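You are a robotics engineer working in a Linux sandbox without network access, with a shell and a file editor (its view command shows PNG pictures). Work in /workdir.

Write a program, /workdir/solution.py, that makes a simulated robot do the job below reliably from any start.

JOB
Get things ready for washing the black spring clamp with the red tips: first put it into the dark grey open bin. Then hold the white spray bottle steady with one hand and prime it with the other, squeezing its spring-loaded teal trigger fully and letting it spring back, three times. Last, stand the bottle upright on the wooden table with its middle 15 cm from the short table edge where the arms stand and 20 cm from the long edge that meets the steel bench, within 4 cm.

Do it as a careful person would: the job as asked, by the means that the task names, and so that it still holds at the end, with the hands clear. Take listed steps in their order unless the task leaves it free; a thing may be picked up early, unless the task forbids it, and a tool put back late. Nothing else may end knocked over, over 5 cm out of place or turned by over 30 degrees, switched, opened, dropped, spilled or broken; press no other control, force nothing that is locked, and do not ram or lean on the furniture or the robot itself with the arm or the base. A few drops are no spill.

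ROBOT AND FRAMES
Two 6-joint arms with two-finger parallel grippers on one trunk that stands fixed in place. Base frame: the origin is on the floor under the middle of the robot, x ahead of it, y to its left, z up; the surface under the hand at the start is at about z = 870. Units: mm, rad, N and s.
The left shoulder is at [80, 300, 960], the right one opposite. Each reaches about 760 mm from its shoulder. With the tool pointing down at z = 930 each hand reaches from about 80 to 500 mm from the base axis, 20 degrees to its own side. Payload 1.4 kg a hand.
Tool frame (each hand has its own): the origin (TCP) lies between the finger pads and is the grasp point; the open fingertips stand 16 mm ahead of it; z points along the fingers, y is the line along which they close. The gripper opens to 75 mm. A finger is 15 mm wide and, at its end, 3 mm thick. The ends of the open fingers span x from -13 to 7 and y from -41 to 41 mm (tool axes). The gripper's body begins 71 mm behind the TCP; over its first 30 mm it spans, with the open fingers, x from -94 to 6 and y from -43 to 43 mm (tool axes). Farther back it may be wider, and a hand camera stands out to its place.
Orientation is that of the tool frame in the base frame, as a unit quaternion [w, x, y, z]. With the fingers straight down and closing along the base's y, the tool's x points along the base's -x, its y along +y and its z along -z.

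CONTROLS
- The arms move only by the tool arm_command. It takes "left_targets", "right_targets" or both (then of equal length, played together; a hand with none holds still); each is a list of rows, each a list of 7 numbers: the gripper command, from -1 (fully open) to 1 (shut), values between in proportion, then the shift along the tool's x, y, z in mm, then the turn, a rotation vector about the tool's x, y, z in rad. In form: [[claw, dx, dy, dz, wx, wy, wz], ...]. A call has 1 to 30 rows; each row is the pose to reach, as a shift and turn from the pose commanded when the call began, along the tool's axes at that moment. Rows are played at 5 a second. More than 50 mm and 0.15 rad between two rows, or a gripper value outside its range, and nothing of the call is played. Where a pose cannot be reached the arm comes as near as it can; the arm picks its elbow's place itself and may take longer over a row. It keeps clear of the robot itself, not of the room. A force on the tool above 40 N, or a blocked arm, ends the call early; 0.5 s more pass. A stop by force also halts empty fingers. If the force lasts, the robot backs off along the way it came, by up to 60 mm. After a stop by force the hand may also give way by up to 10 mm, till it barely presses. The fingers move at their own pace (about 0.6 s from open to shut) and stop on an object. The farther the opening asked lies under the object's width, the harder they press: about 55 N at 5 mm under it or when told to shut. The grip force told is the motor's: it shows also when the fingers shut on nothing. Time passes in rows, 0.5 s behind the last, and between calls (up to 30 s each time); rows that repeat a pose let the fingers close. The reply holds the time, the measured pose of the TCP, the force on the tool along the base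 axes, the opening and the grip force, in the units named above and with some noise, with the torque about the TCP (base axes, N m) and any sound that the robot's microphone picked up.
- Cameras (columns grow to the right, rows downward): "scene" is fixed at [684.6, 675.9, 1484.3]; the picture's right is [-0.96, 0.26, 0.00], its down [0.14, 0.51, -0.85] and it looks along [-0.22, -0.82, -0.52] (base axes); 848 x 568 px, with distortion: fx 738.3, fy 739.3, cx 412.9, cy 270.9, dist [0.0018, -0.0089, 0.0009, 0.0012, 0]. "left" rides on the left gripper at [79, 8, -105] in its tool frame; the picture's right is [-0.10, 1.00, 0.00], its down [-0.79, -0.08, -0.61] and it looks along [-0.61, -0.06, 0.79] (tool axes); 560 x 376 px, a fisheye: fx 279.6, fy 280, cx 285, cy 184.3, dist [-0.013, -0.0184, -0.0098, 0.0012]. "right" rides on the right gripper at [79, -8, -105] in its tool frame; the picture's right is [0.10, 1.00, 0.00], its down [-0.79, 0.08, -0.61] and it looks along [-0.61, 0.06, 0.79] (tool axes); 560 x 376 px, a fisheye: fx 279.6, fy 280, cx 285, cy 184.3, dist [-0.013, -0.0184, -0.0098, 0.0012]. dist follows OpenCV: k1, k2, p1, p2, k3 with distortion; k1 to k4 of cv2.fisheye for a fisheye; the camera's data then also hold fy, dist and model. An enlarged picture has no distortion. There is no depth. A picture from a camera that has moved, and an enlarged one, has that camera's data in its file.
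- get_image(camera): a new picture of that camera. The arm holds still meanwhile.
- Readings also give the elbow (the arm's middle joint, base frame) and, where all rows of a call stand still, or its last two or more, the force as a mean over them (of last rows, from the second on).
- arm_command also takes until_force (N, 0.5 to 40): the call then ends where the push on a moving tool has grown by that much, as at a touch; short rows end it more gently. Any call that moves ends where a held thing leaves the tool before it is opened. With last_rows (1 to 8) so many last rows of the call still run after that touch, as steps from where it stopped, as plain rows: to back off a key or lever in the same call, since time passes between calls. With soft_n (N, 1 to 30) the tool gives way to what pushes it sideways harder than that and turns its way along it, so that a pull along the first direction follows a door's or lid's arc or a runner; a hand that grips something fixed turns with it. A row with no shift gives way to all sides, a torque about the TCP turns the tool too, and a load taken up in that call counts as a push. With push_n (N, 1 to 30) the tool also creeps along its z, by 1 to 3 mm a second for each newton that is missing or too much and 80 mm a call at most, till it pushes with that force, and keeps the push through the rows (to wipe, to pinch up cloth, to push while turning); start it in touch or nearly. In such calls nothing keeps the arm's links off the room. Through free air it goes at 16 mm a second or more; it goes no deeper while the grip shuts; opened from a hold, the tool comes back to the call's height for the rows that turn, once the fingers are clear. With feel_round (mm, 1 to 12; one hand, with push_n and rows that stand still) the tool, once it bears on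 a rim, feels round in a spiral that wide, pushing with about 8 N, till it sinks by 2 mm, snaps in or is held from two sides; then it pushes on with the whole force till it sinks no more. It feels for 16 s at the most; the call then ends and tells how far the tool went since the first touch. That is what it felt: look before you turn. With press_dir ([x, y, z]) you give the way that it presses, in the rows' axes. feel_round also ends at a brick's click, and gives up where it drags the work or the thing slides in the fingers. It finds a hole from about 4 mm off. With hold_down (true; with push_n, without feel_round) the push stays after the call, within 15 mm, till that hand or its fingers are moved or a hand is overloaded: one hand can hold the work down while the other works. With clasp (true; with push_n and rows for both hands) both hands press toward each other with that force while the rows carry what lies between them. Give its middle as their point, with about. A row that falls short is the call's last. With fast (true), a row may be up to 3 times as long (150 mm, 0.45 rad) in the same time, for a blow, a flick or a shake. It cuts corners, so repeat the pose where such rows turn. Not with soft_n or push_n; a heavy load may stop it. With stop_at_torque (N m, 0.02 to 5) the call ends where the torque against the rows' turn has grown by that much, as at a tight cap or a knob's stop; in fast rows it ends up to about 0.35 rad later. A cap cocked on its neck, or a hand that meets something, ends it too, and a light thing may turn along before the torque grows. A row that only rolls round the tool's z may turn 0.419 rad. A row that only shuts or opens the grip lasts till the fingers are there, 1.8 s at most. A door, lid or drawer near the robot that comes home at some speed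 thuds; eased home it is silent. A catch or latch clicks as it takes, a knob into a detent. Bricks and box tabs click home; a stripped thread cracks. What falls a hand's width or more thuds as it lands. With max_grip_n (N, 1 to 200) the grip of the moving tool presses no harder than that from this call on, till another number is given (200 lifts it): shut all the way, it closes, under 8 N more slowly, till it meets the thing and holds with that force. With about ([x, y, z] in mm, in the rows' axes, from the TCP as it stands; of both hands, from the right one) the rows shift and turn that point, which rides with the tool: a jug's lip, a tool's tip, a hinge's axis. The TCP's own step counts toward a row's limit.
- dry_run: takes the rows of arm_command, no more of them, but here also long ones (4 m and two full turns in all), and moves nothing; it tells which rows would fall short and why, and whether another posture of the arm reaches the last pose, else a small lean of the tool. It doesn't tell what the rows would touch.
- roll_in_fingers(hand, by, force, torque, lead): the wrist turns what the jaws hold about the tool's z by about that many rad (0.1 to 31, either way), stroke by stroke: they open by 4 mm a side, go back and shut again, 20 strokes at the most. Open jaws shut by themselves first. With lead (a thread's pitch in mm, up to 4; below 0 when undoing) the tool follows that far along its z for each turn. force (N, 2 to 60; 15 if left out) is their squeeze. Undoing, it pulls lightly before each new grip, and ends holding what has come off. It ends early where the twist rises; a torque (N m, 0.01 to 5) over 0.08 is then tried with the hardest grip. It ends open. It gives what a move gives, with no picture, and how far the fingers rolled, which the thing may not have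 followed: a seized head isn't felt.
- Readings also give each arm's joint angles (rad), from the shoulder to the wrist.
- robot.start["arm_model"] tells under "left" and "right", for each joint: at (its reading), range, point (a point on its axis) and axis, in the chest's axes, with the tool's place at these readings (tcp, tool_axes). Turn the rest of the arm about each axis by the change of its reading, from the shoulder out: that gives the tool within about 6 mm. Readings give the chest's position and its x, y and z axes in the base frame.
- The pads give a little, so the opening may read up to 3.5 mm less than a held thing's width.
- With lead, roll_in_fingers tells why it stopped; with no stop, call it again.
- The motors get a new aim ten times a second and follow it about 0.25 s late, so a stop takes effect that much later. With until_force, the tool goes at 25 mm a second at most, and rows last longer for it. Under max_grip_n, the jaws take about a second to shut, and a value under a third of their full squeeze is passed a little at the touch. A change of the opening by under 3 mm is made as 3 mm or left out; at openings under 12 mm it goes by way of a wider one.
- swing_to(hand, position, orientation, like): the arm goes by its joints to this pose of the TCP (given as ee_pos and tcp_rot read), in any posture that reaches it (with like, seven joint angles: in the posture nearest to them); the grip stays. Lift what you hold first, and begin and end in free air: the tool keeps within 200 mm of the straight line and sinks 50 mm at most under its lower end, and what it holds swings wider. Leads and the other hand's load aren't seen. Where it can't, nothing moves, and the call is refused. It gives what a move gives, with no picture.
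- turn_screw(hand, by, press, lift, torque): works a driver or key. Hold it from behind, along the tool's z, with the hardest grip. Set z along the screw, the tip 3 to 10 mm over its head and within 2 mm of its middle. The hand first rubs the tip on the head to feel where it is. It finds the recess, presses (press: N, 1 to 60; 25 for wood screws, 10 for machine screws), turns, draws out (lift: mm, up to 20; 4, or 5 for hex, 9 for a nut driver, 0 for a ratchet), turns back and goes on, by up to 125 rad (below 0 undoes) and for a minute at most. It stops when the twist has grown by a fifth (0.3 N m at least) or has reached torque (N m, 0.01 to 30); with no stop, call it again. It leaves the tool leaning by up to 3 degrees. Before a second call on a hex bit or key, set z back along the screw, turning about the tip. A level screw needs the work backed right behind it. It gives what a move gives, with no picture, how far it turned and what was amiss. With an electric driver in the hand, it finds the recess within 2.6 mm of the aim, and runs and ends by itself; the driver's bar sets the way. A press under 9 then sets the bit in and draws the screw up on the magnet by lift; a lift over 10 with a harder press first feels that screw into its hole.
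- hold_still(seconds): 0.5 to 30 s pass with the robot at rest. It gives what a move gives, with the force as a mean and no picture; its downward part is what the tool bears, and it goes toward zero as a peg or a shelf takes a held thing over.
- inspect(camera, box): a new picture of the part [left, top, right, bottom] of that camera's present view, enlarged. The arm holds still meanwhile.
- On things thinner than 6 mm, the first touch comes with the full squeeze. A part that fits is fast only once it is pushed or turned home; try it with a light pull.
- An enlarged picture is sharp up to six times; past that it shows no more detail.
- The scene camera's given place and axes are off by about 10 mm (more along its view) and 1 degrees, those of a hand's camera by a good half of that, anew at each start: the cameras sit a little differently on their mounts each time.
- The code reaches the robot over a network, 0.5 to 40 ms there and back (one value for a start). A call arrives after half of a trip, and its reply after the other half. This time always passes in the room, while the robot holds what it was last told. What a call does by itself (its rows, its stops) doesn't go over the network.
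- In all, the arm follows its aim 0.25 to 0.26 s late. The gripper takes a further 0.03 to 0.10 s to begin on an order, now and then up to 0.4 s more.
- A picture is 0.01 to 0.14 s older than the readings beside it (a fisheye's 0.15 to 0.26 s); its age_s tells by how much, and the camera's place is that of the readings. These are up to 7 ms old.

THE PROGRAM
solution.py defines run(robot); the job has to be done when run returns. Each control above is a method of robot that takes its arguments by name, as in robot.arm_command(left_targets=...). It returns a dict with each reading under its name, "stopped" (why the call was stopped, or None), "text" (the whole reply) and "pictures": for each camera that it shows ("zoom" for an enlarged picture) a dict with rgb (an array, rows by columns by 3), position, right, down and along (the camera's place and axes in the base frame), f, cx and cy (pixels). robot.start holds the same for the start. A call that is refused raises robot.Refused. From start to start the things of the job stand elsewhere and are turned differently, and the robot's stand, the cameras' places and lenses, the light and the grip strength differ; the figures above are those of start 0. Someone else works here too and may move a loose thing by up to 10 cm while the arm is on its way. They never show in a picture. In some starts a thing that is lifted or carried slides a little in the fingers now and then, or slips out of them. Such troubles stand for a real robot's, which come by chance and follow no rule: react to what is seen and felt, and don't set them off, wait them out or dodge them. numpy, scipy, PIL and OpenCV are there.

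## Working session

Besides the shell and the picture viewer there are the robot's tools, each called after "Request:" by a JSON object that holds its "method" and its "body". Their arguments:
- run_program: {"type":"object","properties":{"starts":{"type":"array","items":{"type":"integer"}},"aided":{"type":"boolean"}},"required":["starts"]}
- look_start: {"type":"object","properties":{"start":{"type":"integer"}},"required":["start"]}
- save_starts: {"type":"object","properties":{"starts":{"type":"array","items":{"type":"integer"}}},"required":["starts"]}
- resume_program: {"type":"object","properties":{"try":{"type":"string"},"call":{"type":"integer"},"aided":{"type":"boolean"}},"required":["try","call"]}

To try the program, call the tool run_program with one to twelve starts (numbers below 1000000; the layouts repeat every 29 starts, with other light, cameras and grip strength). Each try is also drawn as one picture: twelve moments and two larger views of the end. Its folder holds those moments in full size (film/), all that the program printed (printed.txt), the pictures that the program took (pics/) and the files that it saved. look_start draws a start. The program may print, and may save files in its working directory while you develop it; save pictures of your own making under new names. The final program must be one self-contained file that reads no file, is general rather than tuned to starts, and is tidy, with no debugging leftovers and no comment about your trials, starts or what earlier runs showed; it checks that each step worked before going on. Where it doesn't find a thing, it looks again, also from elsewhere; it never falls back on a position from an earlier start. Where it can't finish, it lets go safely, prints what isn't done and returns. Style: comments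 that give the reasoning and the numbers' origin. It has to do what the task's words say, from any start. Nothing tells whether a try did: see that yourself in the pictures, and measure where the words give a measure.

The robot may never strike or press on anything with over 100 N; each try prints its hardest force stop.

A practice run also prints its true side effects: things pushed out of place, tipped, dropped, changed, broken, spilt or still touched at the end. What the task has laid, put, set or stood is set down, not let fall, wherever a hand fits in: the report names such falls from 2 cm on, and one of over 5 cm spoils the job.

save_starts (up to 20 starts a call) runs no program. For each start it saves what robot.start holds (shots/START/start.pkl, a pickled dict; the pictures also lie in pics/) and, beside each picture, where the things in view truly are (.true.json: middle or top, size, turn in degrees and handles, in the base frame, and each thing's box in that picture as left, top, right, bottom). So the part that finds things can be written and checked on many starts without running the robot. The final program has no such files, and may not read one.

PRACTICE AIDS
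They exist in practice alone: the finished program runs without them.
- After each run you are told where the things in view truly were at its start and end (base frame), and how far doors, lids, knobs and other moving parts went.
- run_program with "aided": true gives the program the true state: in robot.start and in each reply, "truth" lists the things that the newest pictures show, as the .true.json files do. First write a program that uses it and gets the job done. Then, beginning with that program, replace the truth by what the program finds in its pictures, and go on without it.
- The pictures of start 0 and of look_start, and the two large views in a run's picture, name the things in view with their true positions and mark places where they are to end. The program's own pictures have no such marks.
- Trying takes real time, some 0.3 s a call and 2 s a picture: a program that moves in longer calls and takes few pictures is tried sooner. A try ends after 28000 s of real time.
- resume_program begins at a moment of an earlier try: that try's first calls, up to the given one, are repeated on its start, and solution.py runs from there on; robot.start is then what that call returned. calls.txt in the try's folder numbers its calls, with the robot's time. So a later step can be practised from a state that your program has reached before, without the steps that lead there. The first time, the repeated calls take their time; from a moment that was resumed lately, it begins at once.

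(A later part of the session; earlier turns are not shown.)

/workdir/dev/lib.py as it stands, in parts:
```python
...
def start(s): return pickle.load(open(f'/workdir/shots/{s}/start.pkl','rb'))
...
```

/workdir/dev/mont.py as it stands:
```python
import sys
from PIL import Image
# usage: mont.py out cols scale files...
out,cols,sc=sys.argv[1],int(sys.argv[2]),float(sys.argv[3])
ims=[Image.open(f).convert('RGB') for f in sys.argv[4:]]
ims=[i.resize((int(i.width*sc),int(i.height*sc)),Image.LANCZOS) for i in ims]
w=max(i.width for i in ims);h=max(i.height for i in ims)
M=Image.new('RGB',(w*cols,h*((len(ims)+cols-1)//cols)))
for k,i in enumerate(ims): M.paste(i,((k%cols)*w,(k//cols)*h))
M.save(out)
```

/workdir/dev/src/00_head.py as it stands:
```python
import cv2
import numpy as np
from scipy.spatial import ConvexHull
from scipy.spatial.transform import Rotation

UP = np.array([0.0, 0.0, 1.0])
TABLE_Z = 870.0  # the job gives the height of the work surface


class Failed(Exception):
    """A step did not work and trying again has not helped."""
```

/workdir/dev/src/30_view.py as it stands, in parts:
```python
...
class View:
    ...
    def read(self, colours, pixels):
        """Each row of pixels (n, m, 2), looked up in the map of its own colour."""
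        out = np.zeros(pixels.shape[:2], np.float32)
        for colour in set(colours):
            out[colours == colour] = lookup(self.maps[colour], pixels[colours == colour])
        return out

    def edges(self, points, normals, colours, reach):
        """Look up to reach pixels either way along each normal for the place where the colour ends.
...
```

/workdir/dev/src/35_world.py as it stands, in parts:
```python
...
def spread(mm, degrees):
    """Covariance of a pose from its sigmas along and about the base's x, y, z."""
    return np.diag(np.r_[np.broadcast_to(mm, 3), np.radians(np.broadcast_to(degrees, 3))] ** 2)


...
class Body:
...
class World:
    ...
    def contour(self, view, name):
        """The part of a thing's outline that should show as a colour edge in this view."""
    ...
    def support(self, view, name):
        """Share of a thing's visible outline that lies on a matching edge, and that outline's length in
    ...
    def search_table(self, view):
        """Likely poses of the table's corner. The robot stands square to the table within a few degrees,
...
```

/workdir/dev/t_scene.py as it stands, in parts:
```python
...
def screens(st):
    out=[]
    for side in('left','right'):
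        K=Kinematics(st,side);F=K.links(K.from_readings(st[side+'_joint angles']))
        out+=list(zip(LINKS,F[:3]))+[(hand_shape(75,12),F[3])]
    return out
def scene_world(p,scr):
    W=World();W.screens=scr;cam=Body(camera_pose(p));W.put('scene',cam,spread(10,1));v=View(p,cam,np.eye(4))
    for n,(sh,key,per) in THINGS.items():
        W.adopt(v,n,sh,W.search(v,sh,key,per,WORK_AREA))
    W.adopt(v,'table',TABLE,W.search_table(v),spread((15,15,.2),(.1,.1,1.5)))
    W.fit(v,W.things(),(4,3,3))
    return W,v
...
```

```bash
cd /workdir; cat dev/src/30_view.py dev/src/35_world.py dev/lib.py dev/t_scene.py
```

```text
# ---------------------------------------------------------------- pictures

def ramp(value, zero, one):
    return np.clip((value - zero) / (one - zero), 0, 1).astype(np.float32)


def camera_pose(picture):
    """The camera's pose as the robot tells it: x right, y down, z along the view."""
    axes = np.column_stack([picture["right"], picture["down"], picture["along"]])
    return pose(Rotation.from_matrix(axes).as_matrix(), picture["position"])


def lookup(image, pixels):
    """Bilinear samples of an image at pixels (n, m, 2); 0 outside."""
    pixels = np.clip(pixels, -9, 9999).astype(np.float32)
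    return cv2.remap(image, pixels[..., 0], pixels[..., 1], cv2.INTER_LINEAR)


class View:
    """A picture from a camera that rides on a body whose pose is being estimated."""

    def __init__(self, picture, carrier, mount):
        self.picture, self.carrier, self.mount = picture, carrier, mount
        self.rgb = cv2.GaussianBlur(picture["rgb"].astype(np.float32), (0, 0), 0.7)
        self.f = picture["f"]
        self.maps = self.colour_maps()

    @property
    def camera(self):
        return self.carrier.T @ self.mount

    @property
    def eye(self):
        return self.camera[:3, 3]

    def project(self, points, camera=None):
        """Pixels of base-frame points, and whether they lie within the picture."""
        camera = self.camera if camera is None else camera
        p = self.picture
        x, y, z = np.moveaxis((points - camera[:3, 3]) @ camera[:3, :3], -1, 0)
        if p.get("model") == "fisheye":
            r = np.hypot(x, y) + 1e-9
            angle = np.arctan2(r, z)
            valid = angle < 1.0  # the lens's image circle
            scale = angle * np.polyval([*p["dist"][::-1], 1], angle ** 2) / r
            x, y = x * scale, y * scale
        else:
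            valid = z > 1
            x, y = x / np.maximum(z, 1), y / np.maximum(z, 1)
            if p.get("dist") is not None:
                k1, k2, p1, p2, k3 = p["dist"]
                r2 = np.minimum(x * x + y * y, 1.5)
                scale = 1 + r2 * (k1 + r2 * (k2 + r2 * k3))
                x, y = (x * scale + 2 * p1 * x * y + p2 * (r2 + 2 * x * x),
                        y * scale + p1 * (r2 + 2 * y * y) + 2 * p2 * x * y)
        u, v = p["f"] * x + p["cx"], p.get("fy", p["f"]) * y + p["cy"]
        rows, columns = self.rgb.shape[:2]
        return np.stack([u, v], -1), valid & (u > 1) & (v > 1) & (u < columns - 2) & (v < rows - 2)

    def colour_maps(self):
        """How much each pixel looks like each colour, 0 to 1. Light and colour cast vary, so darkness
        and paleness are judged against the table top in the same picture."""
        r, g, b = np.moveaxis(self.rgb, -1, 0)
        warmth, redness = (r - b) / (r + b + 10), (r - g) / (r + g + 10)
        grid = box(np.arange(480, 900, 8), np.arange(-400, 500, 8), [TABLE_Z])
        pixels, seen = self.project(grid)
        rows, columns = pixels[seen, 1].astype(int), pixels[seen, 0].astype(int)
        woody = ((warmth > 0.1) & (redness > 0) & (redness < 0.24) & (r > 60))[rows, columns]
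        wood = np.array([180.0, 145.0, 105.0])
        if woody.sum() > 30:
            wood = np.median(self.rgb[rows[woody], columns[woody]], axis=0)
        bright = g / wood[1]
        tan = (r / wood[0] - 0.6 * b / wood[2]) / 0.4  # 1 on the table, 0.6 in its shadows, 0.2 on grey
        pale = (r / wood[0] - b / wood[2]) / (r / wood[0] + b / wood[2] + 0.05)  # 0 on the table
        red = ramp(redness, 0.25, 0.42)
        teal = ramp(-redness, 0.06, 0.22) * ramp(abs(g - b) / (g + b + 10), 0.25, 0.15)
        return {"red": red, "teal": teal,
                "dark": ramp(tan, 0.52, 0.26) * ramp(bright, 0.75, 0.55) * (1 - red) * (1 - teal),
                "white": ramp(pale, -0.07, -0.15) * ramp(bright, 0.5, 0.7) * (1 - teal),
                "wood": ramp(pale, -0.16, -0.09) * ramp(bright, 0.4, 0.6) * (1 - red)}

    def read(self, colours, pixels):
        """Each row of pixels (n, m, 2), looked up in the map of its own colour."""
        out = np.zeros(pixels.shape[:2], np.float32)
        for colour in set(colours):
            out[colours == colour] = lookup(self.maps[colour], pixels[colours == colour])
        return out

    def edges(self, points, normals, colours, reach):
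        """Look up to reach pixels either way along each normal for the place where the colour ends.
        Gives the offset (mm), the step's height (0: none found) and the size of a pixel (mm)."""
        pixel = np.linalg.norm(points - self.eye, axis=1) / self.f
        steps = np.arange(-reach - 3, reach + 4)
        pixels, seen = self.project(points[:, None] + (pixel[:, None] * steps)[..., None] * normals[:, None])
        profile = self.read(colours, pixels)
        n = 2 * reach + 1
        drop = sum(profile[:, k:k + n] - profile[:, 6 - k:6 - k + n] for k in range(3)) / 3
        drop *= seen[:, :n] & seen[:, 6:]
        best = np.argmax(drop * (1 - 0.4 * (steps[3:-3] / (reach + 1)) ** 2), axis=1)
        row = np.arange(len(points))
        # The colour maps' thresholds would bias the place: take the middle of the raw change instead.
        change = np.linalg.norm(np.diff(lookup(self.rgb, pixels), axis=1), axis=2) ** 2
        window = best[:, None] + np.arange(1, 5)
        weight = change[row[:, None], window] + 1e-6
        place = np.sum(weight * (steps[window] + 0.5), 1) / weight.sum(1)
        return place * pixel, np.where(drop[row, best] > 0.3, drop[row, best], 0), pixel


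# ---------------------------------------------------------------- what stands where

def spread(mm, degrees):
    """Covariance of a pose from its sigmas along and about the base's x, y, z."""
    return np.diag(np.r_[np.broadcast_to(mm, 3), np.radians(np.broadcast_to(degrees, 3))] ** 2)


STANDING = spread((30, 30, 0.2), (0.1, 0.1, 15))


class Body:
    def __init__(self, T, shape=None):
        self.T, self.shape = T, shape


class World:
    """Poses of the things, the scene camera and the hands, with their joint covariance.

    No camera's pose is told well enough to work by (the hands' are several degrees off), but the things'
    shapes are known and they stand on a level table. So each picture is used to fit the camera and the
    things to each other: the models' outlines are pulled onto the colour edges, as in a Kalman filter."""

    def __init__(self):
        self.bodies, self.cov = {}, np.zeros((0, 0))
        self.screens = []  # (shape, pose) of the robot's links, which hide things

    def __getitem__(self, name):
        return self.bodies[name].T

    def __contains__(self, name):
        return name in self.bodies

    def slot(self, name):
        return 6 * list(self.bodies).index(name) + np.arange(6)

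    def forget(self, name):
        if name in self:
            keep = np.setdiff1d(np.arange(len(self.cov)), self.slot(name))
            self.cov = self.cov[np.ix_(keep, keep)]
            del self.bodies[name]

    def put(self, name, body, cov):
        self.forget(name)
        self.bodies[name] = body
        self.cov = np.pad(self.cov, (0, 6))
        self.cov[-6:, -6:] = cov

    def loosen(self, name, cov):
        self.cov[np.ix_(self.slot(name), self.slot(name))] += cov

    def things(self):
        return [name for name, body in self.bodies.items() if body.shape is not None]

    def snapshot(self):
        return {name: (body, body.T) for name, body in self.bodies.items()}, self.cov.copy()

    def restore(self, snapshot):
        self.bodies, self.cov = {name: body for name, (body, _) in snapshot[0].items()}, snapshot[1].copy()
        for body, T in snapshot[0].values():
            body.T = T

    def first_hit(self, eye, points, solids):
        """Range and colour of what the rays meet first. Any ray through the robot is unreadable."""
        depth, colour = np.full(len(points), np.inf), np.full(len(points), "", "U5")
        rays = points - eye
        rays /= np.linalg.norm(rays, axis=1, keepdims=True)
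        for shape, T in solids:
            near = np.flatnonzero(np.linalg.norm(np.cross(rays, apply(T, shape.middle) - eye), axis=1) < shape.radius)
            if len(near):
                d, c = shape.cast(T, eye, points[near])
                d[np.isfinite(d) & (c == "robot")] = 0
                closer = d < depth[near]
                depth[near[closer]], colour[near[closer]] = d[closer], c[closer]
        return depth, colour

    def solids(self, without=()):
        return [(self.bodies[n].shape, self[n]) for n in self.things() if n not in without and n != "table"] + self.screens

    def contour(self, view, name):
        """The part of a thing's outline that should show as a colour edge in this view."""
        body, eye = self.bodies[name], view.eye
        if name == "table":
            points, normals, colours = body.shape.outline(body.T, eye, 10.0)
            real = np.all(apply(inverse(body.T), points)[:, :2] < (380, 800), axis=1)
            points, normals, colours = points[real], normals[real], colours[real]
        else:
            pixel = np.linalg.norm(apply(body.T, body.shape.middle) - eye) / view.f
            points, normals, colours = body.shape.outline(body.T, eye, np.clip(2 * pixel, 2.0, 5.0))
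        seen = view.project(points)[1]
        points, normals, colours = points[seen], normals[seen], colours[seen]
        solids = self.solids()
        outside = self.first_hit(eye, points + 2.5 * normals, solids)[1]
        depth, inside = self.first_hit(eye, points - 0.5 * normals, solids)
        if name == "table":
            keep = (depth > 1) & (outside == "")
        else:
            own = body.shape.cast(body.T, eye, points - 0.5 * normals)[0]
            keep = (inside == colours) & (own <= depth) & (outside != colours) & (outside != "robot")
        return points[keep], normals[keep], colours[keep]

    def fit(self, view, names, reaches=(8, 6, 4, 3, 3)):
        """Update all poses from the named things' edges in one picture."""
        prior = np.linalg.inv(self.cov)
        moved = np.zeros(len(prior))
        carrier = self.slot(next(n for n, b in self.bodies.items() if b is view.carrier))
        information = prior
        for reach in reaches:
            rows = []
            for name in names:
                points, normals, colours = self.contour(view, name)
                if len(points) < 6:
                    continue
                offset, height, pixel = view.edges(points, normals, colours, reach)
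                J = np.zeros((len(points), len(prior)))
                for slot, T, sign in ((self.slot(name), self[name], 1), (carrier, view.carrier.T, -1)):
                    J[:, slot] = sign * np.c_[normals, np.cross(points - T[:3, 3], normals)]
                # Neighbouring samples share their errors: a thing counts as 30 samples at the most.
                sigma = np.hypot(0.6 * pixel, 3.0 if name == "table" else 0.5)
                weight = height / sigma ** 2 * min(0.5, 30 / len(points))
                rows.append(np.c_[offset, weight, np.maximum(sigma, 0.3 * reach * pixel), J])
            if not rows:
                break
            rows = np.vstack(rows)
            offset, weight, scale, J = rows[:, 0], rows[:, 1], rows[:, 2], rows[:, 3:]
            step = np.zeros(len(prior))
            for widen in (2, 1, 1):
                w = weight / (1 + ((offset - J @ step) / (widen * scale)) ** 2) ** 1.5
                information = prior + J.T @ (w[:, None] * J)
                step = np.linalg.solve(information, J.T @ (w * offset) - prior @ moved)
            moved += step
            for body, change in zip(self.bodies.values(), step.reshape(-1, 6)):
                body.T = pose(from_rotvec(change[3:]) @ body.T[:3, :3], body.T[:3, 3] + change[:3])
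        self.cov = np.linalg.inv(information)

    def support(self, view, name):
        """Share of a thing's visible outline that lies on a matching edge, and that outline's length in
        samples. The colours count alike, so that the small red or teal parts have their say."""
        points, normals, colours = self.contour(view, name)
        if len(points) < 6:
            return 0.0, len(points)
        offset, height, pixel = view.edges(points, normals, colours, 4)
        good = (height > 0) & (abs(offset) < np.maximum(1.5 * pixel, 6.0 if name == "table" else 2.0))
        groups = [colours == colour for colour in set(colours)]
        return np.average([good[g].mean() for g in groups], weights=[min(g.sum(), 15) for g in groups]), len(points)

    def search(self, view, shape, key, period, area):
        """Likely poses of a shape standing in area (x0, x1, y0, y1), best first: a grid over place and
        turn, scored by the right colour just inside the outline and not just outside it. key is a point
        of the shape and its colour, to skip hopeless places; period is the turn that leaves it alike."""
        eye, found = view.eye, []
        rows, columns = view.rgb.shape[:2]
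        # Where other things or the robot cover the picture, there is no evidence either way.
        covered = np.zeros((rows, columns), np.uint8)
        for other, T in self.solids():
            for corners in other.corners:
                pixels, seen = view.project(apply(T, corners))
                if seen.any() and np.all(abs(pixels) < 4000):
                    cv2.fillConvexPoly(covered, cv2.convexHull(pixels.astype(np.int32)), 1)
        free = 1 - cv2.dilate(covered, np.ones((3, 3), np.uint8)).astype(np.float32)
        pixel = np.linalg.norm(np.array([area[0], (area[2] + area[3]) / 2, TABLE_Z]) - eye) / view.f
        maps = {c: cv2.GaussianBlur((view.maps[c] - 0.5) * free, (0, 0), 1.5 / pixel) for c in set(shape.colours)}
        tile, step = 120.0, 6.0
        offsets = box(*[np.arange(step / 2 - tile / 2, tile / 2, step)] * 2, [0])
        for centre in box(np.arange(area[0] + tile / 2, area[1] + tile / 2, tile),
                          np.arange(area[2] + tile / 2, area[3] + tile / 2, tile), [TABLE_Z]):
            for yaw in np.arange(0, period - 0.01, np.radians(9)):
                T = pose(turn(2, yaw), centre)
                pixels, seen = view.project(apply(T, key[0]) + offsets)
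                likely = offsets[seen & (lookup(maps[key[1]], pixels[None])[0] > -0.2)]
                if not len(likely):
                    continue
                points, normals, colours = shape.outline(T, eye, shape.radius / 10)
                depth, outside = shape.cast(T, eye, points + 4 * normals)
                rim = np.isinf(depth) | (outside != colours)
                rim &= shape.cast(T, eye, points - 0.5 * normals)[1] == colours
                scores, weights = [], []
                for colour in set(colours[rim]):
                    X, N = points[rim & (colours == colour)], normals[rim & (colours == colour)]
                    inner, outer = (lookup(maps[colour], view.project(likely[:, None] + X + d * N)[0]) for d in (-3.5, 4))
                    # A wrong colour inside refutes a pose; the same colour outside may be a neighbour.
                    scores.append(np.mean(inner + np.minimum(inner, 0) - outer, 1))
                    weights.append(min(len(X), 12))
                if scores:
                    score = np.average(scores, axis=0, weights=weights)
                    found.append((score.max(), pose(T[:3, :3], centre + likely[score.argmax()])))
        distinct = []
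        for score, T in sorted(found, key=lambda pair: -pair[0]):
            if score > 0.15 and all(gap(T, U)[0] > 15 or abs(wrap(yaw_of(T) - yaw_of(U), period)) > 0.4 for U in distinct):
                distinct.append(T)
                if len(distinct) == 4:
                    break
        return distinct

    def adopt(self, view, name, shape, candidates, cov=STANDING):
        """Fit each candidate pose and keep the best, if its outline is really there."""
        self.forget(name)
        before, best, best_score = self.snapshot(), None, 0.0
        for T in candidates:
            self.put(name, Body(T, shape), cov)
            self.fit(view, [name], (8, 6, 6, 4, 3, 3))
            share, count = self.support(view, name)
            if share > 0.5 and count >= 20 and share * count ** 0.3 > best_score:
                best, best_score = self.snapshot(), share * count ** 0.3
            self.restore(before)
        if best:
            self.restore(best)
        return best is not None

    def search_table(self, view):
        """Likely poses of the table's corner. The robot stands square to the table within a few degrees,
        so each edge is a drop in the share of wood along one base axis."""
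        xs, ys = np.arange(300.0, 860, 4), np.arange(-640.0, 400, 4)
        grid = box(xs, ys, [TABLE_Z])
        pixels, seen = view.project(grid)
        seen &= np.isinf(self.first_hit(view.eye, grid, self.solids())[0])
        wood = (lookup(view.maps["wood"], pixels.reshape(len(xs), len(ys), 2)) * seen.reshape(len(xs), -1))
        seen = seen.reshape(wood.shape)

        def edge(places, share, count):
            known = count > 8
            share = np.interp(places, places[known], share[known] / count[known]) if known.any() else share
            i = np.arange(5, len(places) - 30)
            rise = [share[k:k + 5].mean() + share[k:k + 30].mean() - 2 * share[k - 5:k].mean() for k in i]
            return places[i[np.argmax(rise)]] - 2

        x = edge(xs, wood[:, ys > -280].sum(1), seen[:, ys > -280].sum(1))
        strip = (xs > x + 20) & (xs < x + 340)
        y = edge(ys, wood[strip].sum(0), seen[strip].sum(0))
        return [on_table(x, y, 0.0)]


# How each thing is looked for: shape, a telltale point with its colour, and its turn of symmetry.
# In this order the big and plain things come first and explain what they hide of the others.
THINGS = {"bottle": (BOTTLE, ((0, 0, 216), "teal"), 2 * np.pi),
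          "bin": (BIN, ((0, 0, 40), "dark"), np.pi),
          "tub": (TUB, ((0, 0, 25), "red"), np.pi),
          "block1": (BLOCK, ((0, 0, 30), "dark"), np.pi),
          "block2": (BLOCK, ((0, 0, 30), "dark"), np.pi),
          "clamp": (CLAMP, ((0, 53, 14), "red"), 2 * np.pi)}
WORK_AREA = (440, 920, -480, 480)  # all that the arms can get near

import sys,glob,time;sys.path.insert(0,'/workdir/dev')
from u import *
for _f in sorted(glob.glob('/workdir/dev/src/[0-9]*.py')): exec(compile(open(_f).read(),_f,'exec'))
def start(s): return pickle.load(open(f'/workdir/shots/{s}/start.pkl','rb'))
def truth(s):
    T={}
    for k in (s%29,s%29+29):
      for c in ['left','right','scene']:
        try: L=json.load(open(f'/workdir/shots/{k}/pics/000_{c}.true.json'))['things']
        except FileNotFoundError: continue
        for x in L: T[(x['name'],tuple(x['centre']))]=x
    out={}
    for t in T.values():
        c=t['centre'];y=np.radians(t.get('yaw',0))
        if t['name']=='spring clamp': out['clamp']=on_table(c[0],c[1],y)
        if t['name']=='parts bin': out['bin']=on_table(c[0],c[1],y)
        if t['name']=='parts tub' and c[0]<1000: out['tub']=on_table(c[0],c[1],y)
        if t['name']=='spray bottle': out['bottle']=on_table(c[0]+1.5,c[1],y+np.pi)
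        if t['name']=='work table': out['table']=on_table(c[0]-1550,c[1]-540,0)
        if t['name']=='hold-down block' and c[0]<1000: out['block1' if t['yaw']<90 else 'block2']=on_table(c[0],c[1],y)
    return out
def overlay(W,view,scale=1,names=None):
    im=cv2.resize(view.picture['rgb'],None,fx=scale,fy=scale,interpolation=cv2.INTER_CUBIC).copy()
    for n in names or W.things():
        X,N,C=W.contour(view,n)
        if not len(X): continue
        o,h,px=view.edges(X,N,C,4);uv=view.project(X)[0]
        for p,g in zip(uv,(h>0)&(abs(o)<np.maximum(1.5*px,2))):
            cv2.circle(im,tuple(((p+.5)*scale*8-4).astype(int)),6,(0,255,0) if g else (255,0,255),-1,cv2.LINE_AA,3)
    return im
exec(open('/workdir/dev/lib.py').read())
def screens(st):
    out=[]
    for side in('left','right'):
        K=Kinematics(st,side);F=K.links(K.from_readings(st[side+'_joint angles']))
        out+=list(zip(LINKS,F[:3]))+[(hand_shape(75,12),F[3])]
    return out
def scene_world(p,scr):
    W=World();W.screens=scr;cam=Body(camera_pose(p));W.put('scene',cam,spread(10,1));v=View(p,cam,np.eye(4))
    for n,(sh,key,per) in THINGS.items():
        W.adopt(v,n,sh,W.search(v,sh,key,per,WORK_AREA))
    W.adopt(v,'table',TABLE,W.search_table(v),spread((15,15,.2),(.1,.1,1.5)))
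    W.fit(v,W.things(),(4,3,3))
    return W,v
def compare(W,v,tr):
    if 'block1' in W and (np.linalg.norm(W['block1'][:2,3]-tr['block1'][:2,3])>80):
        tr=dict(tr);tr['block1'],tr['block2']=tr['block2'],tr['block1']
    ref=np.median([W[n][:2,3]-tr[n][:2,3] for n in W.things()],0);o=f'off {ref.round()} '
    for n in list(THINGS)+['table']:
        if n not in W: o+=f'| {n[:2]} MISSING ';continue
        d=W[n][:2,3]-tr[n][:2,3]-ref;a=np.degrees(wrap(yaw_of(W[n])-yaw_of(tr[n]),THINGS[n][2] if n in THINGS else 6.3))
        s,c=W.support(v,n)
        o+=f'| {n[:2]} {d[0]:.0f},{d[1]:.0f},{a:.0f} {s*100:.0f}% '
    return o
if __name__=='__main__':
  for s in map(int,sys.argv[1:]):
    st=start(s);t=time.time();W,v=scene_world(st['pictures']['scene'],screens(st))
    print(s,compare(W,v,truth(s)),'%.1fs'%(time.time()-t),flush=True)
    save(f'/tmp/ov{s}.png',overlay(W,v,2))
```

```bash
cd /workdir; cat dev/u.py dev/proto.py dev/src/exp_motion.py; cat shots/0/pics/000_scene.true.json | head -c 3000; ls runs
```

```text
import numpy as np, json, cv2, pickle
from scipy.spatial.transform import Rotation as Rot
np.set_printoptions(precision=2,suppress=True,linewidth=160)
def load(path):
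    p=json.load(open(path.replace('.png','.json')))
    for k in ('position','right','down','along'): p[k]=np.array(p[k],float)
    p['rgb']=cv2.imread(path)[:,:,::-1].copy()
    return p
def project(p,X):
    X=np.asarray(X,float)
    R=np.array([p['right'],p['down'],p['along']])
    c=(X-p['position'])@R.T
    fx=p['f'];fy=p.get('fy',fx)
    if p.get('model')=='fisheye':
        r=np.hypot(c[...,0],c[...,1]);th=np.arctan2(r,c[...,2]);k=p['dist']
        t2=th*th;td=th*(1+t2*(k[0]+t2*(k[1]+t2*(k[2]+t2*k[3]))))
        s=td/np.maximum(r,1e-9);x=c[...,0]*s;y=c[...,1]*s
    else:
        x=c[...,0]/c[...,2];y=c[...,1]/c[...,2]
        if 'dist' in p:
            k1,k2,p1,p2,k3=p['dist'];r2=x*x+y*y;s=1+r2*(k1+r2*(k2+r2*k3))
            x,y=x*s+2*p1*x*y+p2*(r2+2*x*x),y*s+p1*(r2+2*y*y)+2*p2*x*y
    return np.stack([fx*x+p['cx'],fy*y+p['cy']],-1)
def rectify(p,o,ex,ey,xr,yr,s=4,grid=10):
    xs=np.arange(xr[0],xr[1],1/s);ys=np.arange(yr[1],yr[0],-1/s)
    X=np.asarray(o,float)+xs[None,:,None]*np.asarray(ex,float)+ys[:,None,None]*np.asarray(ey,float)
    uv=project(p,X).astype(np.float32)
    im=cv2.remap(p['rgb'],uv[...,0],uv[...,1],cv2.INTER_LINEAR)
    im=(255*(im/255.)**0.7).astype(np.uint8)
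    if grid:
        ov=im.copy()
        for x in range(int(np.ceil(xr[0]/grid))*grid,xr[1],grid):
            u=int((x-xr[0])*s);cv2.line(ov,(u,0),(u,im.shape[0]),(255,255,0) if x else (255,0,0),1)
        for y in range(int(np.ceil(yr[0]/grid))*grid,yr[1],grid):
            v=int((yr[1]-y)*s);cv2.line(ov,(0,v),(im.shape[1],v),(255,255,0) if y else (255,0,0),1)
        im=cv2.addWeighted(im,.7,ov,.3,0)
        for x in range(int(np.ceil(xr[0]/grid))*grid,xr[1],grid):
            if x%(2*grid)==0: cv2.putText(im,str(x),(int((x-xr[0])*s)-10,12),0,.4,(0,255,255),1)
        for y in range(int(np.ceil(yr[0]/grid))*grid,yr[1],grid):
            if y%(2*grid)==0: cv2.putText(im,str(y),(2,int((yr[1]-y)*s)+4),0,.4,(0,255,255),1)
    return im
def hcat(ims):
    h=max(i.shape[0] for i in ims)
    return np.hstack([np.pad(i,((0,h-i.shape[0]),(0,4),(0,0))) for i in ims])
def vcat(ims):
    w=max(i.shape[1] for i in ims)
    return np.vstack([np.pad(i,((0,4),(0,w-i.shape[1]),(0,0))) for i in ims])
def save(f,im): cv2.imwrite(f,np.ascontiguousarray(im[:,:,::-1]))
import sys;sys.path.insert(0,'/workdir/dev')
from u import *
exec(open('/workdir/dev/src/00_head.py').read());exec(open('/workdir/dev/src/10_kin.py').read())
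def truth(s):
    T={}
    for c in ['left','right','scene']:
        for x in json.load(open(f'/workdir/shots/{s}/pics/000_{c}.true.json'))['things']:
            T[(x['name'],tuple(x['centre']))]=x
    return list(T.values())
def hand(w):
    P=[]
    for sg in(-1,1):
        for x,z,t in [(5,14,1.5),(-3,14,1.5),(5,0,2),(-19,0,2),(5,0,5),(5,-20,13),(5,-20,3),(-39,-20,5),(-59,-33,6),(4,-43,28),(4,-43,4),(-44,-43,28),(-91,-46,14),(4,-58,28),(-44,-58,28),(-91,-58,28),(5,-10,8),(5,-32,20),(5,-32,4),(5,-10,3)]:
            P.append((x,sg*(w/2+t),z,2))
    for x in(3,-44,-90):
        for y in(-39,-20,0,20,39):
            for z in(-60,-76): P.append((x,y,z,4))
    for z in range(-100,-190,-20):P.append((-44,0,z,30))
    for x in range(-10,80,10):P.append((x,0,-115,6))
    P.append((86,0,-115,19))
    return np.array(P,float)
def box(t,size=None,off=(0,0,0)):
    return inverse(pose(turn(2,np.radians(t['yaw'])),t['centre'])@shift(*off)),np.array(size or t['size'])/2
def clear(T,P,boxes):
    X=apply(T,P[:,:3]);d=np.full(X.shape[:-1],1e3)
    for Ti,h in boxes:
        q=np.abs(X@Ti[:3,:3].T+Ti[:3,3])-h
        d=np.minimum(d,np.linalg.norm(np.maximum(q,0),axis=-1)+np.minimum(q.max(-1),0))
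    return (d-P[:,3]).min(-1)
SITES=[('waist',0,2,0,24),('jaws',0,25,0,40),('jawsL',0,25,17,36),('jawsR',0,25,-17,36),('hL',-22,-42,-22,9),('hR',22,-42,22,9)]
def cands(C):
    out=[]
    for k,(n,x,y,a,w) in enumerate(SITES):
        al,be,de,fl=np.meshgrid(np.radians([-20,-10,0,10,20]),np.radians([-24,-16,-8,0,8,16,24]),np.radians(np.arange(30,101,3)),[-1,1],indexing='ij')
        al,be,de,fl=[v.ravel() for v in(al,be,de,fl)]
        R=turn(2,yaw_of(C)+np.radians(a)+al+fl*np.pi/2)@turn(0,be)@turn(1,np.pi/2+de)
        W=min(w+24,75)
        tips=np.array([[xx,sg*(W/2+1.5),16] for xx in(7,-5) for sg in(-1,1)])
        low=(tips@np.swapaxes(R,1,2))[...,2].min(1)
        p=apply(C,[x,y,0.])-R@np.array([0,0,8.]);p[:,2]=TABLE_Z+1-low
        out.append((k,W,pose(R,p),al,be,de))
    return out
if __name__=='__main__':
  for s in range(29):
    st=pickle.load(open(f'/workdir/shots/{s}/start.pkl','rb'));K=Kinematics(st,'left')
    T=truth(s);c=[t for t in T if t['name']=='spring clamp'][0]
    C=on_table(*c['centre'][:2],np.radians(c['yaw']))
    B=[box(t) for t in T if t['name'] in('parts bin','parts tub','routing jig','spray bottle')]
    for t in T:
        if t['name']=='hold-down block':B+=[box(t,[90,50,24],(0,0,-18)),box(t,[70,50,44],(0,0,-8)),box(t,[50,44,60])]
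    tab=[box(t) for t in T if t['name']=='work table']
    res=[]
    for k,W,P,al,be,de in cands(C):
        q,room=K.solve(P);ok=room>6
        if not ok.any():continue
        P,al,be,de,room=P[ok],al[ok],be[ok],de[ok],room[ok]
        H=hand(W);cl=np.minimum(clear(P,H,B),clear(P,H[H[:,2]<-30],tab))
        sc=np.minimum(cl,20)-abs(np.degrees(al))*.3-abs(np.degrees(be))*.5
        i=sc.argmax();res.append((round(sc[i]),SITES[k][0],round(cl[i]),round(np.degrees(al[i])),round(np.degrees(be[i])),round(np.degrees(de[i]))))
    print(s,c['centre'][:2],c['yaw'],sorted(res)[::-1][:3])

class Arm:
    def __init__(s,robot,side):
        s.robot,s.side=robot,side; s.kin=Kinematics(robot.start,side); s.claw=-1.0; s.note(robot.start)
    def note(s,r):
        if s.side+'_ee_pos' not in r: return r
        q=r[s.side+'_tcp_rot']; s.T=pose(Rotation.from_quat([q[1],q[2],q[3],q[0]]).as_matrix(),r[s.side+'_ee_pos'])
        s.q=s.kin.from_readings(r[s.side+'_joint angles']); s.force=np.array(r[s.side+'_force']); s.width=r[s.side+'_width']; s.r=r
        return r
    def play(s,path,**kw):
        base=s.T
        for i in range(0,len(path),30):
            rel=inverse(base)@np.array(path[i:i+30])
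            rows=[[s.claw,*map(float,t[:3,3]),*map(float,rotvec(t[:3,:3]))] for t in rel]
            r=s.note(s.robot.arm_command(**{s.side+'_targets':rows},**kw))
            if r['stopped']: print('STOP',r['stopped']); return r
            base=path[min(i+30,len(path))-1]
        return r
    def joint_to(s,T,step=30):
        q1,room=s.kin.solve(T); q0,_=s.kin.solve(s.T)
        if room<0: print('unreachable',room,q1); return
        dense=s.kin.forward(q0+np.linspace(0,1,200)[:,None]*(q1-q0))
        d=np.array([max(a/step,b/.1) for a,b in (gap(dense[i],dense[i+1]) for i in range(199))])
        n=int(np.ceil(d.sum()*1.3))+1
        u=np.linspace(0,1,n+1)[1:]; u=.6*u+.4*(u*u*(3-2*u))
        f=np.interp(u*d.sum(),np.r_[0,d.cumsum()],np.linspace(0,1,200))
        return s.play(list(s.kin.forward(q0+f[:,None]*(q1-q0))))
    def line_to(s,T,step=20,**kw):
        a,b=gap(s.T,T); n=int(max(a/step,b/.08))+1
        return s.play(list(blend(s.T,T,np.linspace(0,1,n+1)[1:])),**kw)
    def grip(s,claw,**kw):
        s.claw=claw; return s.play([s.T,s.T],**kw)
    def err(s,T):
        return (s.T[:3,3]-T[:3,3]).round(1), np.degrees(rotvec(s.T[:3,:3]@T[:3,:3].T)).round(1)
def proj(p,X):
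    c=(np.asarray(X)-p['position'])@np.array([p['right'],p['down'],p['along']]).T
    return c[...,:2]/c[...,2:]*p['f']+[p['cx'],p['cy']]
{"time_s": 0.0, "things": [{"name": "spring clamp", "centre": [675.0, 61.0, 879.0], "size": [66.0, 122.0, 18.0], "yaw": 20.0, "tilt": 0, "foot_top_z": [870.0, 888.0], "box": [236, 413, 320, 504]}, {"name": "parts bin", "centre": [515.0, -19.0, 910.0], "size": [150.0, 140.0, 80.0], "yaw": 97.0, "tilt": 0, "foot_top_z": [870.0, 950.0], "box": [334, 299, 491, 450]}, {"name": "spray bottle", "centre": [668.0, -170.0, 1005.0], "size": [111.0, 58.0, 270.0], "yaw": 0.0, "tilt": 0, "foot_top_z": [870.0, 1140.0], "box": [217, 153, 311, 357]}, {"name": "spray bottle trigger", "centre": [631.0, -170.0, 1095.0], "handles": [[624.0, -170.0, 1090.0]], "moves": "turns", "axis": [0.0, -1.0, 0.0], "pivot": [635.0, -170.0, 1118.0], "now": -0.0, "shut_open": [0.0, 20.0], "box": [277, 177, 292, 211]}, {"name": "work table", "centre": [2000.0, 90.0, 435.0], "size": [3100.0, 1080.0, 870.0], "yaw": 0.0, "tilt": 0, "foot_top_z": [0.0, 870.0], "box": [-28, 230, 538, 570]}, {"name": "hold-down block", "centre": [560.0, 145.0, 900.0], "size": [90.0, 50.0, 60.0], "yaw": 10.0, "tilt": 0, "foot_top_z": [870.0, 930.0], "box": [360, 444, 457, 535]}, {"name": "routing jig", "centre": [570.0, 505.0, 895.0], "size": [408.0, 234.0, 50.0], "yaw": -2.0, "tilt": 0, "foot_top_z": [870.0, 920.0]}, {"name": "hold-down block", "centre": [750.0, 230.0, 900.0], "size": [90.0, 50.0, 60.0], "yaw": 170.0, "tilt": 0, "foot_top_z": [870.0, 930.0], "box": [195, 554, 267, 569]}, {"name": "wood screw", "centre": [812.0, -285.0, 873.0], "size": [9.0, 35.0, 8.0], "yaw": 30.0, "tilt": 3, "foot_top_z": [868.0, 878.0], "box": [157, 304, 172, 318]}, {"name": "hex key", "centre": [819.0, -386.0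, 872.0], "size": [26.0, 92.0, 4.0], "yaw": 0.0, "tilt": 0, "foot_top_z": [870.0, 874.0], "box": [153, 261, 171, 295]}, {"name": "hex nut", "centre": [820.0, -320.0, 874.0], "size": [19.0, 16.0, 8.0], "yaw": 20.0, "tilt": 0, "foot_top_z": [870.0, 878.0], "box": [154, 294, 167, 304]}, {"name": "hex nut", "centre": [817.0, -250.0, 874.0], "size": [19.0, 16.0, 8.0], "yaw": 0.0, "tilt": 0, "foot_top_z": [870.0, 878.0], "box": [154, 320, 169, 331]}, {"name": "parts tub", "centre": [795.0, 120.0, 895.0], "size": [70.0, 90.0, 50.0], "yaw": 3.0, "tilt": 0, "foot_top_z": [870.0, 920.0], "box": [129, 460, 215, 569]}, {"name": "wood screw", "centre": [825.0, -410.0, 873.0], "size": [9.0, 50.0, 8.0], "yaw": 4.0, "tilt": 2, "foot_top_z": [868.0, 878.0], "box": [155, 259, 160, 278]}]}003_start0
004_start0
005_start12
005_start29
005_start4
005_start9
006_start4
007_start4
007_start7
```

```bash
cd /workdir; export OMP_NUM_THREADS=1; python dev/t_scene.py 0 2>&1 | tail -3; ls /tmp/ov*.png
```

```text
0 off [-10.   7.] | bo -1,-8,-1 83% | bi -1,0,-0 87% | tu 3,1,-0 86% | bl 1,1,-0 50% | bl -189,-83,21 93% | cl 1,-0,0 93% | ta MISSING  7.0s
/tmp/ov0.png
/tmp/ov1.png
```

View /tmp/ov0.png

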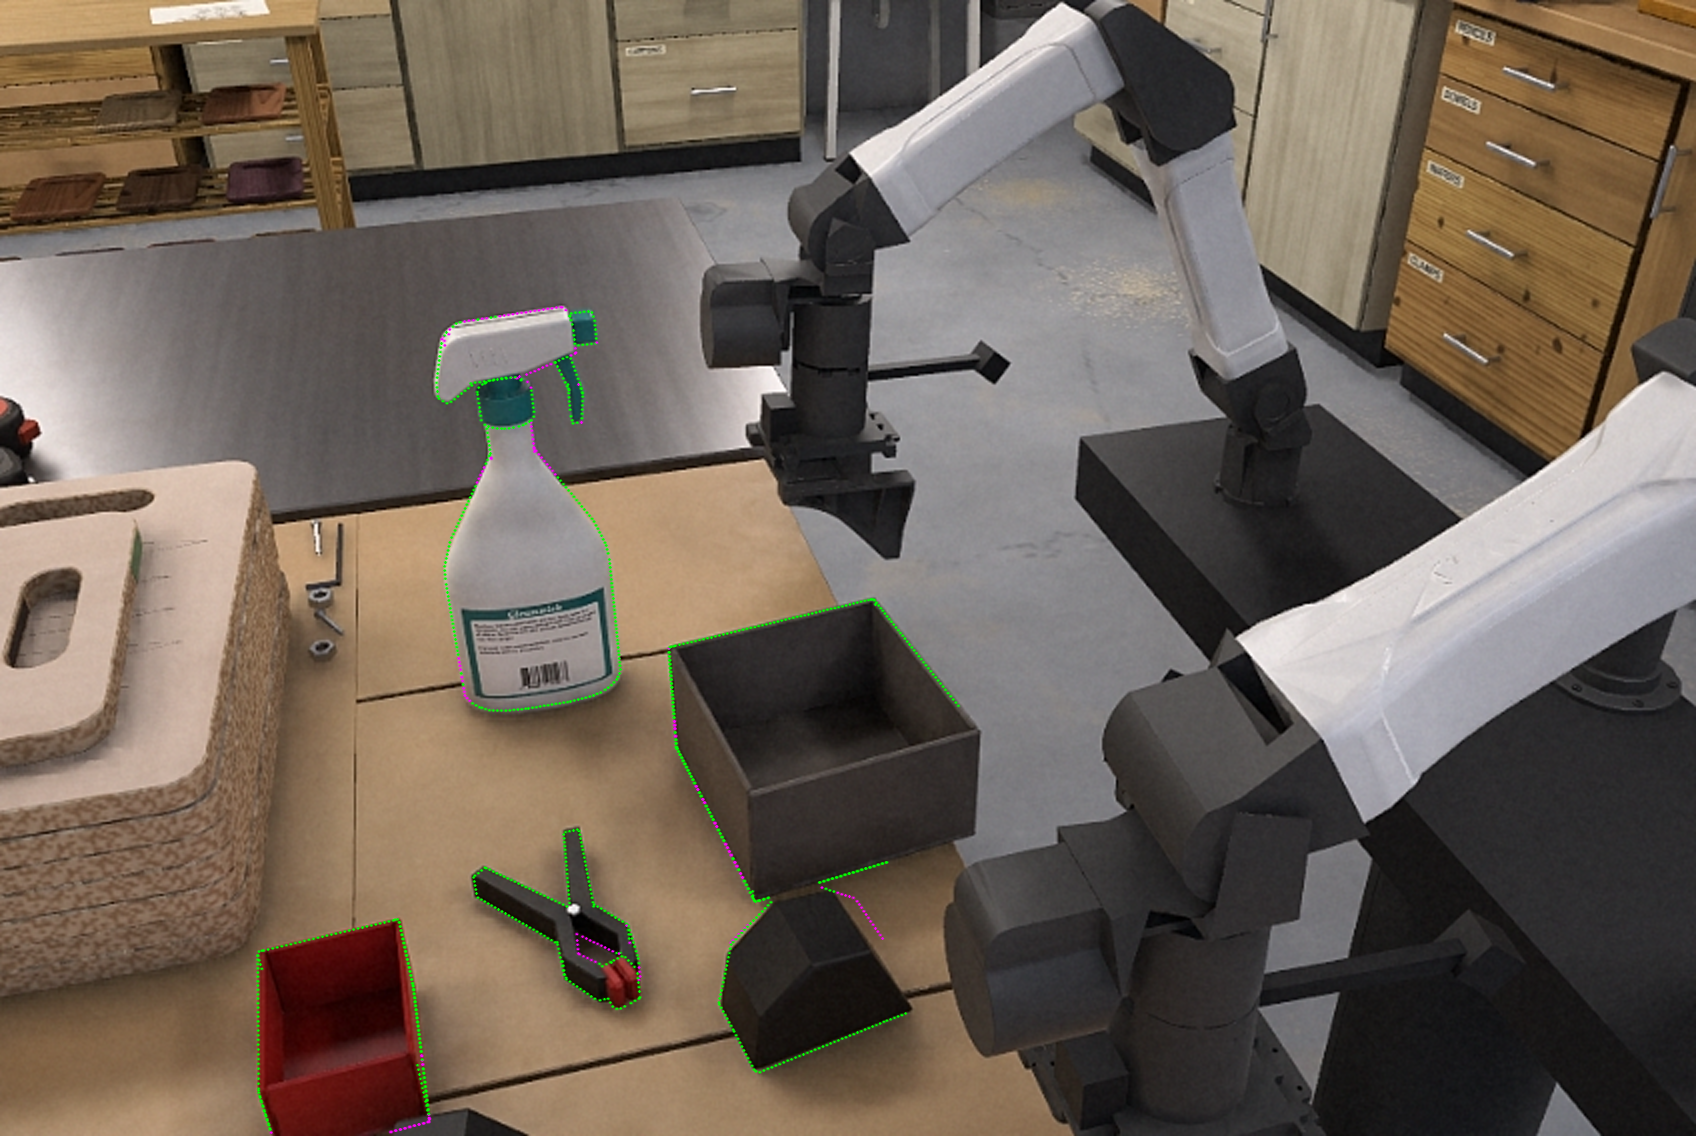

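```bash
cd /workdir; cat runs/005_start9/printed.txt | head -50; ls runs/005_start9/pics; cat runs/005_start9/calls.txt | head -50
```

```text
(array([ 2.3, -0.2,  0.2]), array([-0.3, -0.1, -0.5]))
(array([ 1.3, -0.7, -0.1]), array([-0.1,  0.6, -0. ]))
survey (array([-2.2, -0.5,  2.6]), array([0.1, 0.5, 0.3])) (array([ 2. , -0.4,  2.9]), array([-0. , -0.5,  0.1])) [-0.4  0.3  0.9] 22.822389190257184
POSE survey [[-0.8910103771055359, 0.14714439504236082, 0.4294753018485095, 502.0], [0.13292940126542258, 0.9891146444050473, -0.0631030466989759, 239.6], [-0.4340855701004895, 0.00086442529724624, -0.900871228644493, 1062.9], [0.0, 0.0, 0.0, 1.0]]
hover (array([ 0.1, -2. , -3.6]), array([ 0.2,  0.1, -0.1])) (array([ 0.6, -0.4, -0.3]), array([ 0.2, -0.2, -0. ])) [-8.7 -0.5 -2.4] 18.120419323097224
POSE hover [[-0.46805361368305043, 0.43532414435930206, 0.7690375179769056, 696.6], [0.2311465015291621, 0.9002594274993148, -0.36892310584922, 273.6], [-0.852934411047571, 0.00508453896112987, -0.5219933312931171, 1008.7], [0.0, 0.0, 0.0, 1.0]]
hover (array([0.3, 0.7, 7.4]), array([-0.6, -0.7, -0.2])) (array([ 0.3,  1.9, -2.4]), array([-0.3,  0.3, -0.1])) [-14.4  -0.2  -2.8] 20.11890731941554
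POSE hover [[-0.5491145830207216, 0.4359320636787971, 0.7130472709229905, 696.3], [0.2600210875493427, 0.899954183597728, -0.34995928542418187, 275.9], [-0.7942683480686086, -0.00676042023044246, -0.6075294955594104, 946.6], [0.0, 0.0, 0.0, 1.0]]
bin (array([-0.8, -0.5, -0.4]), array([ 1.4,  0. , -0.3])) (array([ 0.3, -0.6,  0.3]), array([ 0.2, -0.4,  0.2])) [ 3.7 -2.9  3.3] 96.29919785716692
POSE bin [[-0.45418061269640553, 0.47681288398401495, 0.7525752086785508, 535.3], [0.25240590862191753, 0.8789829211700982, -0.40457419787231286, 66.4], [-0.8544069453974857, 0.006204672282034918, -0.5195673909113337, 1060.3], [0.0, 0.0, 0.0, 1.0]]
pre (array([-1.3, -1.7,  5.9]), array([ 0.2, -0. ,  0.3])) (array([1. , 0.1, 2.4]), array([-0. , -0.4, -0.2])) [-1.5 -0.1 -0.6] 121.8922852384483
POSE pre [[-0.19139574724982544, 0.002814643341909199, 0.9815089127040764, 559.0], [0.00027186895916168387, 0.9999960019270709, -0.002814643341909199, -119.9], [-0.9815129107770053, -0.00027186895916168387, -0.19139574724982544, 1127.4], [0.0, 0.0, 0.0, 1.0]]
pre2 (array([-2.1,  2.7, -3.4]), array([ 0.5, -0.3, -0.3])) (array([ 1.1, -0.3,  1.4]), array([-0.1,  0.3,  0.2])) [-5.4 -1.4 -2.9] 74.71114238152575
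POSE pre2 [[-0.20394145596351648, -0.0031029418968131868, 0.9789781684445604, 629.1], [-0.0031029418968131868, 0.9999920027270701, 0.0025231396093931967, -120.3], [-0.9789781684445604, -0.0025231396093931967, -0.20394945323644637, 1126.4], [0.0, 0.0, 0.0, 1.0]]
000_left.json
000_left.png
000_right.json
000_right.png
000_scene.json
000_scene.png
003_scene.json
003_scene.png
004_zoom.json
004_zoom.png
005_zoom.json
005_zoom.png
006_zoom.json
006_zoom.png
007_zoom.json
007_zoom.png
012_left.json
012_left.png
013_zoom.json
013_zoom.png
016_left.json
016_left.png
017_zoom.json
017_zoom.png
021_left.json
021_left.png
022_zoom.json
022_zoom.png
027_left.json
027_left.png
028_zoom.json
028_zoom.png
035_right.json
035_right.png
036_zoom.json
036_zoom.png
039_right.json
039_right.png
040_zoom.json
040_zoom.png
1 1.8 s arm_command
2 3.5 s arm_command
3 3.5 s get_image
4 3.6 s inspect
5 3.6 s inspect
6 3.7 s inspect
7 3.7 s inspect
8 5.3 s arm_command
9 7.8 s arm_command
10 8.6 s arm_command
11 8.6 s get_image
12 8.6 s inspect
13 11.5 s arm_command
14 12.2 s arm_command
15 12.2 s get_image
16 12.3 s inspect
17 13.7 s arm_command
18 14.6 s arm_command
19 14.6 s get_image
20 14.6 s inspect
21 16.4 s arm_command
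22 19.3 s arm_command
23 20.1 s arm_command
24 20.1 s get_image
25 20.1 s inspect
26 23.6 s arm_command
27 25.1 s arm_command
28 29.6 s arm_command
29 30.5 s arm_command
30 30.5 s get_image
31 30.5 s inspect
32 32.1 s arm_command
33 32.8 s arm_command
34 32.9 s get_image
35 32.9 s inspect
```

```bash
cd /workdir; export OMP_NUM_THREADS=1; cat > /tmp/a.py <<'E'
exec(open('/workdir/dev/t_scene.py').read().split("if __name__")[0])
st=start(0);W,v=scene_world(st['pictures']['scene'],screens(st))
c=W.search_table(v);print(c[0][:3,3])
W.put('table',Body(c[0],TABLE),spread((15,15,.2),(.1,.1,1.5)))
X,N,C=W.contour(v,'table');print(len(X),X[::5],N[::5],C[:3])
print(v.edges(X,N,C,8))
print(W.support(v,'table'))
E
python /tmp/a.py
python dev/mont.py /tmp/m.png 2 1 runs/005_start9/pics/00[4-7]_zoom.png
```

```text
[ 434. -454.  870.]
12 [[ 805.24 -454.    870.  ]
 [ 593.06 -454.    870.  ]
 [ 434.   -220.87  870.  ]] [[ 0.   -0.48  0.88]
 [ 0.   -0.48  0.88]
 [-0.93  0.    0.38]] ['wood' 'wood' 'wood']
(array([-1.16, -1.93, -1.44, -1.63, -1.73, -1.91, -1.73, -1.74, -1.99, -1.55, -1.03, -0.45]), array([1.  , 0.97, 0.98, 0.92, 0.99, 1.  , 1.  , 0.93, 1.  , 1.  , 0.96, 0.95], dtype=float32), array([1.75, 1.75, 1.75, 1.75, 1.74, 1.75, 1.75, 1.75, 1.76, 1.76, 1.51, 1.55]))
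(np.float64(1.0), 12)
```

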